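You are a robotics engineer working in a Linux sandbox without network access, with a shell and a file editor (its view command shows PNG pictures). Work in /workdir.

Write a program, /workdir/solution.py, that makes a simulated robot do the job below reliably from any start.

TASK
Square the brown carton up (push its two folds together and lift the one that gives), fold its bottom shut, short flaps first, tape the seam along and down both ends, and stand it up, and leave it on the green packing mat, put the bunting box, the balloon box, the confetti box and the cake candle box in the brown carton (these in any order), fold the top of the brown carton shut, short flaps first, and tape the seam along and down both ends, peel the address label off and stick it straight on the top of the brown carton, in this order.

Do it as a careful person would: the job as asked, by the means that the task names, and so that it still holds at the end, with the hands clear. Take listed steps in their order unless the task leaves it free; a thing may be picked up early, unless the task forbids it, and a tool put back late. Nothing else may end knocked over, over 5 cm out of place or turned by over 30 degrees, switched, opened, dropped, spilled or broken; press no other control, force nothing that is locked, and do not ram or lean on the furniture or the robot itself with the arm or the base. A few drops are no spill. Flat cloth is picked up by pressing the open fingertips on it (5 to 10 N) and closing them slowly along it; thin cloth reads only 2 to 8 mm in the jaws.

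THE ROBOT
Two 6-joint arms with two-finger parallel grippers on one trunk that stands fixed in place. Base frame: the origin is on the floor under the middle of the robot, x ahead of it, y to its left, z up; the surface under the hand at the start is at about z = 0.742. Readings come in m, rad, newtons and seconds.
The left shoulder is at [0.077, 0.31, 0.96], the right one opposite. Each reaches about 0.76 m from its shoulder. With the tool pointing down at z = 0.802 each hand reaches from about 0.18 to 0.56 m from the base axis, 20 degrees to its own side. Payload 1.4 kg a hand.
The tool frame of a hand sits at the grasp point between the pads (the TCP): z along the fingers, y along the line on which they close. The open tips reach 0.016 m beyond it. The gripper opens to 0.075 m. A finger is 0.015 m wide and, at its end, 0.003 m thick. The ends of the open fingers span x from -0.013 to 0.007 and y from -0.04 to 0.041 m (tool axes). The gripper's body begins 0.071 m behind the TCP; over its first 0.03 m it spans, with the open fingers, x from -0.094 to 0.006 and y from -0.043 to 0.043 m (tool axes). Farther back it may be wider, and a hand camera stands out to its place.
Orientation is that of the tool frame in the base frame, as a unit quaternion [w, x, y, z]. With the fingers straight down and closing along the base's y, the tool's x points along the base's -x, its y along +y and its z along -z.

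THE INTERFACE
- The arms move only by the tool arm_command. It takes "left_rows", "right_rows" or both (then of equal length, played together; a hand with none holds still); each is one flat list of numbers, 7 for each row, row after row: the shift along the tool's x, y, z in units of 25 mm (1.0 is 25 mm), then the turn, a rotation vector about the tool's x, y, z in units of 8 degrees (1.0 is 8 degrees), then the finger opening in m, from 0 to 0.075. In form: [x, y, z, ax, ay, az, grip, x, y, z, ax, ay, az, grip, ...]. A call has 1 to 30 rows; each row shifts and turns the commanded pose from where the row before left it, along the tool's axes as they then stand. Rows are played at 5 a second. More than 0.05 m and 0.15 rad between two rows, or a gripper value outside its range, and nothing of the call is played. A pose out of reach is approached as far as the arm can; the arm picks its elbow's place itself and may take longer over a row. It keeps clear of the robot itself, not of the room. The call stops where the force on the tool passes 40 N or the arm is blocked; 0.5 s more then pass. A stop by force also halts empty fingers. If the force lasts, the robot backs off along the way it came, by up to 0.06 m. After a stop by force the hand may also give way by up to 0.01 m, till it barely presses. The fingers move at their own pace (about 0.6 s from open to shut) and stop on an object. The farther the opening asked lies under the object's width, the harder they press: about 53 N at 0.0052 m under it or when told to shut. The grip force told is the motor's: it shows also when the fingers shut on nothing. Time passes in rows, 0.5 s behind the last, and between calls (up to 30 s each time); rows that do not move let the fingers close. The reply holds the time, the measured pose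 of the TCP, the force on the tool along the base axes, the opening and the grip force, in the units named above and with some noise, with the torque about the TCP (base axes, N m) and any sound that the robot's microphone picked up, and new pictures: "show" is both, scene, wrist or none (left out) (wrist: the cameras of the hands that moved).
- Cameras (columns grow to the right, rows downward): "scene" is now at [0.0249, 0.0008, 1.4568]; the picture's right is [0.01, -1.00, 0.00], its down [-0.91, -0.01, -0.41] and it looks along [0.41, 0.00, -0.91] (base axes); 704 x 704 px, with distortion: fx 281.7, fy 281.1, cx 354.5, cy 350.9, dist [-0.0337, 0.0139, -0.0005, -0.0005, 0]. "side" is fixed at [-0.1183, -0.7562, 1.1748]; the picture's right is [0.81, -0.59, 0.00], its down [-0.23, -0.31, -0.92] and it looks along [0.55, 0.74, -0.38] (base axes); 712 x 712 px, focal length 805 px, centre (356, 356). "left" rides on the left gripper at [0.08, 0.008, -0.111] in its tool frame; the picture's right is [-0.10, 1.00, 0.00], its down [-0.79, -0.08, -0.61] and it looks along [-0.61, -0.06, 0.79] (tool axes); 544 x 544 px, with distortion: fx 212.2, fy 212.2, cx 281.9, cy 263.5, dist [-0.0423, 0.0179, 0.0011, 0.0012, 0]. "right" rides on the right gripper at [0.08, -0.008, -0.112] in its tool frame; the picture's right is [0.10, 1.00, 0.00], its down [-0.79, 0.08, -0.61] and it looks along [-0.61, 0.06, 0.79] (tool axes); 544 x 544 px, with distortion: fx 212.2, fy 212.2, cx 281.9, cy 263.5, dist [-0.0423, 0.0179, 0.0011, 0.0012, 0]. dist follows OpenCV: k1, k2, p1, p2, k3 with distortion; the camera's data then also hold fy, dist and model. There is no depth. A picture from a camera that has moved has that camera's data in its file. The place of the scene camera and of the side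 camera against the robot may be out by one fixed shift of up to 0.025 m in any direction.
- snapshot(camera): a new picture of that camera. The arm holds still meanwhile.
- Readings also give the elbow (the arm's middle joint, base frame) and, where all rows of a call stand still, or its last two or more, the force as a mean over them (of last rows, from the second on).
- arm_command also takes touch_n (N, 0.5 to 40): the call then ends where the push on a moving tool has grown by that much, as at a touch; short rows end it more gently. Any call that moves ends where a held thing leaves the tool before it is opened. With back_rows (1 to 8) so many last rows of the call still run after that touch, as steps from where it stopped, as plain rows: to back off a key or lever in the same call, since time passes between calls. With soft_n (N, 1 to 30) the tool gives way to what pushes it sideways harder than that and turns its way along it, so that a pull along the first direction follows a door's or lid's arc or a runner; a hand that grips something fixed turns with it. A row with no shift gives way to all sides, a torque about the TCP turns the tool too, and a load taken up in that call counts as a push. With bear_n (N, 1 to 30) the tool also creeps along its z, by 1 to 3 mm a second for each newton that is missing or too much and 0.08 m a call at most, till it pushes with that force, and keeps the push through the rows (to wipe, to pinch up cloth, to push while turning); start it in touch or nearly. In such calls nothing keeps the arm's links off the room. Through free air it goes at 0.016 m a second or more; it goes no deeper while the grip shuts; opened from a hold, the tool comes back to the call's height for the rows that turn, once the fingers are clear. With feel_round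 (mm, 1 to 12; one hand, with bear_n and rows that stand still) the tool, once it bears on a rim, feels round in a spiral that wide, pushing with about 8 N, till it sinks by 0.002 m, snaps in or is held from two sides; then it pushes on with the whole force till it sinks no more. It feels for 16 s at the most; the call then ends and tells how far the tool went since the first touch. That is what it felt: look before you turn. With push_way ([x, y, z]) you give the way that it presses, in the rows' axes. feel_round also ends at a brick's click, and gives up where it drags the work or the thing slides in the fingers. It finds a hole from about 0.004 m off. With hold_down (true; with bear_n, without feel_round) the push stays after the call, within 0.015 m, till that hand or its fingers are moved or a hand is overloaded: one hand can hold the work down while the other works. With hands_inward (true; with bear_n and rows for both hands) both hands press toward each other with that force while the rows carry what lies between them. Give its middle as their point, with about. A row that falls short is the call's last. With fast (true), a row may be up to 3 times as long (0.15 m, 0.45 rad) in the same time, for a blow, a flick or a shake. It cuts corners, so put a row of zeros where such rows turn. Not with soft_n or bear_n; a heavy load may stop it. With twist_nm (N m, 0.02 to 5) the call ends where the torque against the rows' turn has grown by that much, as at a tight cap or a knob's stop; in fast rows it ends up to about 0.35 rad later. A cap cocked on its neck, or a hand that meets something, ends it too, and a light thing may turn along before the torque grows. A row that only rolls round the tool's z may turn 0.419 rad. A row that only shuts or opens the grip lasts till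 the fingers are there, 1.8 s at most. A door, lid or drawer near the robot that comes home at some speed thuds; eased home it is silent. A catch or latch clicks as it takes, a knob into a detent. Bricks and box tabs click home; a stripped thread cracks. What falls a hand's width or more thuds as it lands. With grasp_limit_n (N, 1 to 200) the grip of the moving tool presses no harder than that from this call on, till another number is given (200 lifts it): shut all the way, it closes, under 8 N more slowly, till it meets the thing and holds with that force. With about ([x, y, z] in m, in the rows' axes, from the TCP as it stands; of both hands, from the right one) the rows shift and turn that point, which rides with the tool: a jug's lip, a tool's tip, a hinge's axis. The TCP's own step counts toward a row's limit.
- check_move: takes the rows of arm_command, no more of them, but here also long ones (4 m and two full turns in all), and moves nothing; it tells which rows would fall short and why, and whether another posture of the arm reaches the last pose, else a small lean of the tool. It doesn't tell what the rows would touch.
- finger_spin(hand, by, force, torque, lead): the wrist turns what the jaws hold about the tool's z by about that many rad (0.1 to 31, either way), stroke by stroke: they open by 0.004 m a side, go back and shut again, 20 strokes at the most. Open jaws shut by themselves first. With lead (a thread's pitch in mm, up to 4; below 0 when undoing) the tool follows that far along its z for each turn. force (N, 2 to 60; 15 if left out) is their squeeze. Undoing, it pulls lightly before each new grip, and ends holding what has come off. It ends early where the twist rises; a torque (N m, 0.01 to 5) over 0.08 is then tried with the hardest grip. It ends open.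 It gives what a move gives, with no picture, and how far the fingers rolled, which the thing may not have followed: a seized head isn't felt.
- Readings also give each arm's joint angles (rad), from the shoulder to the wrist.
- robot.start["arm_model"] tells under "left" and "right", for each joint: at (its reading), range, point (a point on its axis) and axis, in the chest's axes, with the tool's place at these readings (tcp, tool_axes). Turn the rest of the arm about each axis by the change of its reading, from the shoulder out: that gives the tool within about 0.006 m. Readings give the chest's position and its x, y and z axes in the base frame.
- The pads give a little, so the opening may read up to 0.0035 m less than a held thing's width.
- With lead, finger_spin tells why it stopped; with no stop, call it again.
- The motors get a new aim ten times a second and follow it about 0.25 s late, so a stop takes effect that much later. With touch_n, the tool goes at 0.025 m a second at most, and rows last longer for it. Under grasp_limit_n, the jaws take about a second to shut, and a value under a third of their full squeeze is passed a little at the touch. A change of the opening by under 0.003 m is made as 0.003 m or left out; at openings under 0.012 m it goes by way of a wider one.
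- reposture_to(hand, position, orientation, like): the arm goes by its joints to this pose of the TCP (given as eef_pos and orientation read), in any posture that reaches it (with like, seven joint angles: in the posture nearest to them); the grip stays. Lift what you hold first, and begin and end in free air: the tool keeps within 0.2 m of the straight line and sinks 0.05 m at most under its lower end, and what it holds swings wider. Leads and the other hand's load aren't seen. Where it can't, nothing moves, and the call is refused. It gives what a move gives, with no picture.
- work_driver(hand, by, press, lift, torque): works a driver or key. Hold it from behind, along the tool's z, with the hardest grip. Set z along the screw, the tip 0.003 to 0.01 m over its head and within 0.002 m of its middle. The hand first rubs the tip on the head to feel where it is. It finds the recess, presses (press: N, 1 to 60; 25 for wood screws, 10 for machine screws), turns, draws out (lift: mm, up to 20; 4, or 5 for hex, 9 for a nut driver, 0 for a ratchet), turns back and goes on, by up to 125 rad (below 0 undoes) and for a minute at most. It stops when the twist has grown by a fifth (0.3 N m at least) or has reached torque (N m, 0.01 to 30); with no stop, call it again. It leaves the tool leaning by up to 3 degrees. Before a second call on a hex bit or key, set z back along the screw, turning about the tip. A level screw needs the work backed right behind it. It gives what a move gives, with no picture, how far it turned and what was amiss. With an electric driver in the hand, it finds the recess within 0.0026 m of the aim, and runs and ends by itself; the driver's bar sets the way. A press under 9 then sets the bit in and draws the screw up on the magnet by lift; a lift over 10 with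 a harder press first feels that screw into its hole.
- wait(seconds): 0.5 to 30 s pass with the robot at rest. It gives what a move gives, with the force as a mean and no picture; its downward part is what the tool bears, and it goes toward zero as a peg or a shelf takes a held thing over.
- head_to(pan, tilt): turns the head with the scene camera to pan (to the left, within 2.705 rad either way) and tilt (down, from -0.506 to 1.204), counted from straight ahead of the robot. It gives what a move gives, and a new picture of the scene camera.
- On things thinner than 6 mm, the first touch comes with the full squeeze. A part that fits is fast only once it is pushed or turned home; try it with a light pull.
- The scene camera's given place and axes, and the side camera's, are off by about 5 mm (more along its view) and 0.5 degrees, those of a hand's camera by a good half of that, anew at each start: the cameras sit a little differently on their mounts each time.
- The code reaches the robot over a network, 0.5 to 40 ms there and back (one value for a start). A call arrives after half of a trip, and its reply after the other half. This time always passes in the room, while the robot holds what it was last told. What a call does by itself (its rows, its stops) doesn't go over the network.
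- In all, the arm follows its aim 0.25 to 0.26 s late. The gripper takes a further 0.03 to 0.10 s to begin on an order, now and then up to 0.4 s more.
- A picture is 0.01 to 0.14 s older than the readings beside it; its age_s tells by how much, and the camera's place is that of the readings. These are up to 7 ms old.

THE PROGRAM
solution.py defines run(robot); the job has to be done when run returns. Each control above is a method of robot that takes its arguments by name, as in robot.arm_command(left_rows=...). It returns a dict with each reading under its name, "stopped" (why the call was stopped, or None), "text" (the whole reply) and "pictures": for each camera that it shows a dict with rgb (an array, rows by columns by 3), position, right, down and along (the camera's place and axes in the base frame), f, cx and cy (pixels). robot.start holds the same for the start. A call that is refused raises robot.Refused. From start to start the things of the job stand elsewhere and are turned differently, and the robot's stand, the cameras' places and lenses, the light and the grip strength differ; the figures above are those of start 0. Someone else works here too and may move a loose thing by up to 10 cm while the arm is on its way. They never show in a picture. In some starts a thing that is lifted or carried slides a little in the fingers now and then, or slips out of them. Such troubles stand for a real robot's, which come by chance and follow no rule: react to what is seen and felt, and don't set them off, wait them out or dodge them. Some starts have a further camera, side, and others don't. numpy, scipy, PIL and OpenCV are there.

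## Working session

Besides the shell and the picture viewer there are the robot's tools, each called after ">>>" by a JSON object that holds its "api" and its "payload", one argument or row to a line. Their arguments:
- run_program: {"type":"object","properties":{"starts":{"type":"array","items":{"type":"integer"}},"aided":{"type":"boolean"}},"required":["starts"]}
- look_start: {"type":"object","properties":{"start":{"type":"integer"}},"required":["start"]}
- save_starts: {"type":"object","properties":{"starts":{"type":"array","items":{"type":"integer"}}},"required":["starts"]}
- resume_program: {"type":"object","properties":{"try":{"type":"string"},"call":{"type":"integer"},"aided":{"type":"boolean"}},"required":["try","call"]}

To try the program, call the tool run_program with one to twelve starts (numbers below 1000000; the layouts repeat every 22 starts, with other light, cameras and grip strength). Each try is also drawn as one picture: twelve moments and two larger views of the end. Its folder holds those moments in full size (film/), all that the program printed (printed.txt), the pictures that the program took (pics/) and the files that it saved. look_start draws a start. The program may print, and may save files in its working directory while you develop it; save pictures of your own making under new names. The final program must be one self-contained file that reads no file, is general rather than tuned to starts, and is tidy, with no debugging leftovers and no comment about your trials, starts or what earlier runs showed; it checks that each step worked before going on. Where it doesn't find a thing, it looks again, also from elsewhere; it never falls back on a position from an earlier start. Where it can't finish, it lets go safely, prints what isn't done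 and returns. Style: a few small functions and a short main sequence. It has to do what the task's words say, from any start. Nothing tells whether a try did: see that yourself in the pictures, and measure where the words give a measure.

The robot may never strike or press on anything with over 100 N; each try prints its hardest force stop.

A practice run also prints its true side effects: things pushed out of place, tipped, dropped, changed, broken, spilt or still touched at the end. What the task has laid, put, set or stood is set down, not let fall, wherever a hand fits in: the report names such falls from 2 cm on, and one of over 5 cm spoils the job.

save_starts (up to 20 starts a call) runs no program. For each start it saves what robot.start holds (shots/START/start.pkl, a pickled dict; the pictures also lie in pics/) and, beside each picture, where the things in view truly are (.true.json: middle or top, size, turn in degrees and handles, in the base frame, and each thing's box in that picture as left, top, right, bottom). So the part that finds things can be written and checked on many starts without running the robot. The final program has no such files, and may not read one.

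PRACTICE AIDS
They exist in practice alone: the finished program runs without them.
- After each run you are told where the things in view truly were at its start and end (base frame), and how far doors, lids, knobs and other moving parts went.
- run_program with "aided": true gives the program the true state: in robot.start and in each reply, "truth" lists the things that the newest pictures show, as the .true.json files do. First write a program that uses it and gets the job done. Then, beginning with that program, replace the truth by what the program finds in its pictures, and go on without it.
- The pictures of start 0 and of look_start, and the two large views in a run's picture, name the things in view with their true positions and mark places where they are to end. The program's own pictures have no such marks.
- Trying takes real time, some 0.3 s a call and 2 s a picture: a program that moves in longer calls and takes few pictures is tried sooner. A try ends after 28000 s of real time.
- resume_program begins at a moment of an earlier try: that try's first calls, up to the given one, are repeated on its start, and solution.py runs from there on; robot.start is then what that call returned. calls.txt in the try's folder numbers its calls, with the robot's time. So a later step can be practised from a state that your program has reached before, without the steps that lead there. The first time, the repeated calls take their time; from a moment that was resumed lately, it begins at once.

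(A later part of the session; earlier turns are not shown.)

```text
truly, at the end (base frame, m): brown carton middle [0.539, -0.021, 0.794], turned -75.0 degrees; green packing mat top [0.485, 0.05, 0.742], turned -90.0 degrees; bunting box middle [0.451, -0.09, 0.764], turned -165.0 degrees; brown carton inside top [0.464, -0.04, 0.75], turned -75.0 degrees; balloon box middle [0.492, 0.021, 0.767], turned 14.0 degrees; confetti box middle [0.428, 0.006, 0.767], turned -167.0 degrees; cake candle box middle [0.516, -0.081, 0.76], turned -165.0 degrees; address label middle [0.436, -0.055, 0.847], turned -163.0 degrees
truly, parts that move: brown carton right bottom flap turns from 90 (shut) to 0 (open) degrees: -0 at the start, -0 to 124.9 on the way, 89.7 at the end; brown carton back bottom flap turns from 90 (shut) to 0 (open) degrees: 0 at the start, -68.1 to 90.3 on the way, 90 at the end; brown carton right wall turns from 90 (shut) to 0 (open) degrees: 2 at the start, 2 to 135 on the way, 87.4 at the end; brown carton back wall turns from 90 (shut) to 0 (open) degrees: 178 at the start, 45 to 178 on the way, 92.6 at the end; brown carton left bottom flap turns from 90 (shut) to 0 (open) degrees: 0 at the start, -2.7 to 131.5 on the way, 89.7 at the end; brown carton front bottom flap turns from 90 (shut) to 0 (open) degrees: 0 at the start, -2 to 90.3 on the way, 90 at the end; brown carton back top flap turns from 90 (shut) to 0 (open) degrees: 0 at the start, -31.8 to 90.3 on the way, 90.3 at the end; brown carton left wall turns from 90 (shut) to 0 (open) degrees: 2 at the start, 2 to 92.4 on the way, 87.4 at the end
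a move was stopped: looking again

start 82: the program ran to its end; ended at 1747 s after 489 calls; force stops 0; side effects: none; picture: runs/107_start82/film.png
truly, at the start (base frame, m): brown carton middle [0.479, -0.101, 0.744], turned -97.0 degrees; green packing mat top [0.485, -0.1, 0.742], turned -90.0 degrees; bunting box middle [0.418, 0.316, 0.755], turned 7.0 degrees; brown carton inside top [0.435, -0.095, 0.82], turned -97.0 degrees; balloon box middle [0.412, -0.391, 0.758], turned -73.0 degrees; confetti box middle [0.437, -0.481, 0.757], turned 177.0 degrees; cake candle box middle [0.473, 0.133, 0.753], turned 28.0 degrees; address label middle [0.664, 0.203, 0.816], turned -88.0 degrees; brown carton back bottom flap middle [0.373, -0.239, 0.753], turned to 0.0 degrees (shut 90.0, open 0.0); brown carton back wall middle [0.461, -0.25, 0.753], turned to 178.0 degrees (shut 90.0, open 0.0); brown carton front bottom flap middle [0.391, -0.09, 0.744], turned to 0.0 degrees (shut 90.0, open 0.0); brown carton left bottom flap middle [0.399, -0.06, 0.75], turned to 0.0 degrees (shut 90.0, open 0.0); brown carton left wall middle [0.483, -0.071, 0.75], turned to 2.0 degrees (shut 90.0, open 0.0); brown carton back top flap middle [0.549, -0.261, 0.753], turned to 0.0 degrees (shut 90.0, open 0.0); brown carton front top flap middle [0.567, -0.112, 0.744], turned to 0.0 degrees (shut 90.0, open 0.0); brown carton left top flap middle [0.567, -0.081, 0.75], turned to 0.0 degrees (shut 90.0, open 0.0)
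truly, at the end (base frame, m): brown carton middle [0.518, -0.004, 0.794], turned -91.0 degrees; green packing mat top [0.485, -0.1, 0.742], turned -90.0 degrees; bunting box middle [0.416, -0.055, 0.764], turned 1.0 degrees; brown carton inside top [0.442, -0.003, 0.75], turned -91.0 degrees; balloon box middle [0.485, 0.048, 0.767], turned -5.0 degrees; confetti box middle [0.418, 0.054, 0.767], turned -1.0 degrees; cake candle box middle [0.483, -0.063, 0.76], turned -177.0 degrees; address label middle [0.664, 0.203, 0.816], turned -88.0 degrees
truly, parts that move: brown carton back bottom flap turns from 90 (shut) to 0 (open) degrees: 0 at the start, -69.1 to 90.3 on the way, 90.2 at the end; brown carton back wall turns from 90 (shut) to 0 (open) degrees: 178 at the start, 45 to 178 on the way, 92.6 at the end; brown carton front bottom flap turns from 90 (shut) to 0 (open) degrees: 0 at the start, -3.1 to 90.3 on the way, 90.2 at the end; brown carton left bottom flap turns from 90 (shut) to 0 (open) degrees: 0 at the start, 0 to 129.9 on the way, 89.9 at the end; brown carton left wall turns from 90 (shut) to 0 (open) degrees: 2 at the start, 2 to 118.5 on the way, 87.4 at the end; brown carton back top flap turns from 90 (shut) to 0 (open) degrees: 0 at the start, -32.7 to 5.7 on the way, -12.6 at the end; brown carton front top flap turns from 90 (shut) to 0 (open) degrees: 0 at the start, -40.8 to 3.7 on the way, -18.3 at the end; brown carton left top flap turns from 90 (shut) to 0 (open) degrees: 0 at the start, -0.1 to 0 on the way, -0.1 at the end
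a move was stopped: looking again
a move was stopped: looking again
the bunting box has moved: looking again
a move was stopped: looking again
a move was stopped: looking again
there is no room for the right hand: looking again
there is no room for the right hand: looking again
there is no room for the right hand: looking again
there is no room for the right hand: looking again
there is no room for the right hand: looking again
there is no room for the right hand: looking again
there is no room for the right hand: looking again
there is no room for the right hand: looking again
there is no room for the right hand: looking again
there is no room for the right hand: looking again
there is no room for the right hand: looking again
there is no room for the right hand: looking again
there is no room for the right hand: looking again
there is no room for the right hand: looking again
there is no room for the right hand: looking again
there is no room for the right hand: looking again
there is no room for the right hand: looking again
there is no room for the right hand: looking again
there is no room for the right hand: looking again
there is no room for the right hand: looking again
there is no room for the right hand: looking again
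there is no room for the right hand: looking again
there is no room for the right hand: looking again
there is no room for the right hand: looking again
there is no room for the right hand: looking again
there is no room for the right hand: looking again
there is no room for the right hand: looking again
there is no room for the right hand: looking again
there is no room for the right hand: looking again
there is no room for the right hand: looking again
there is no room for the right hand: looking again
there is no room for the right hand: looking again
Stopped, because too many tries. Not done: closing and taping its top; sticking the label on; putting the gun back.
```

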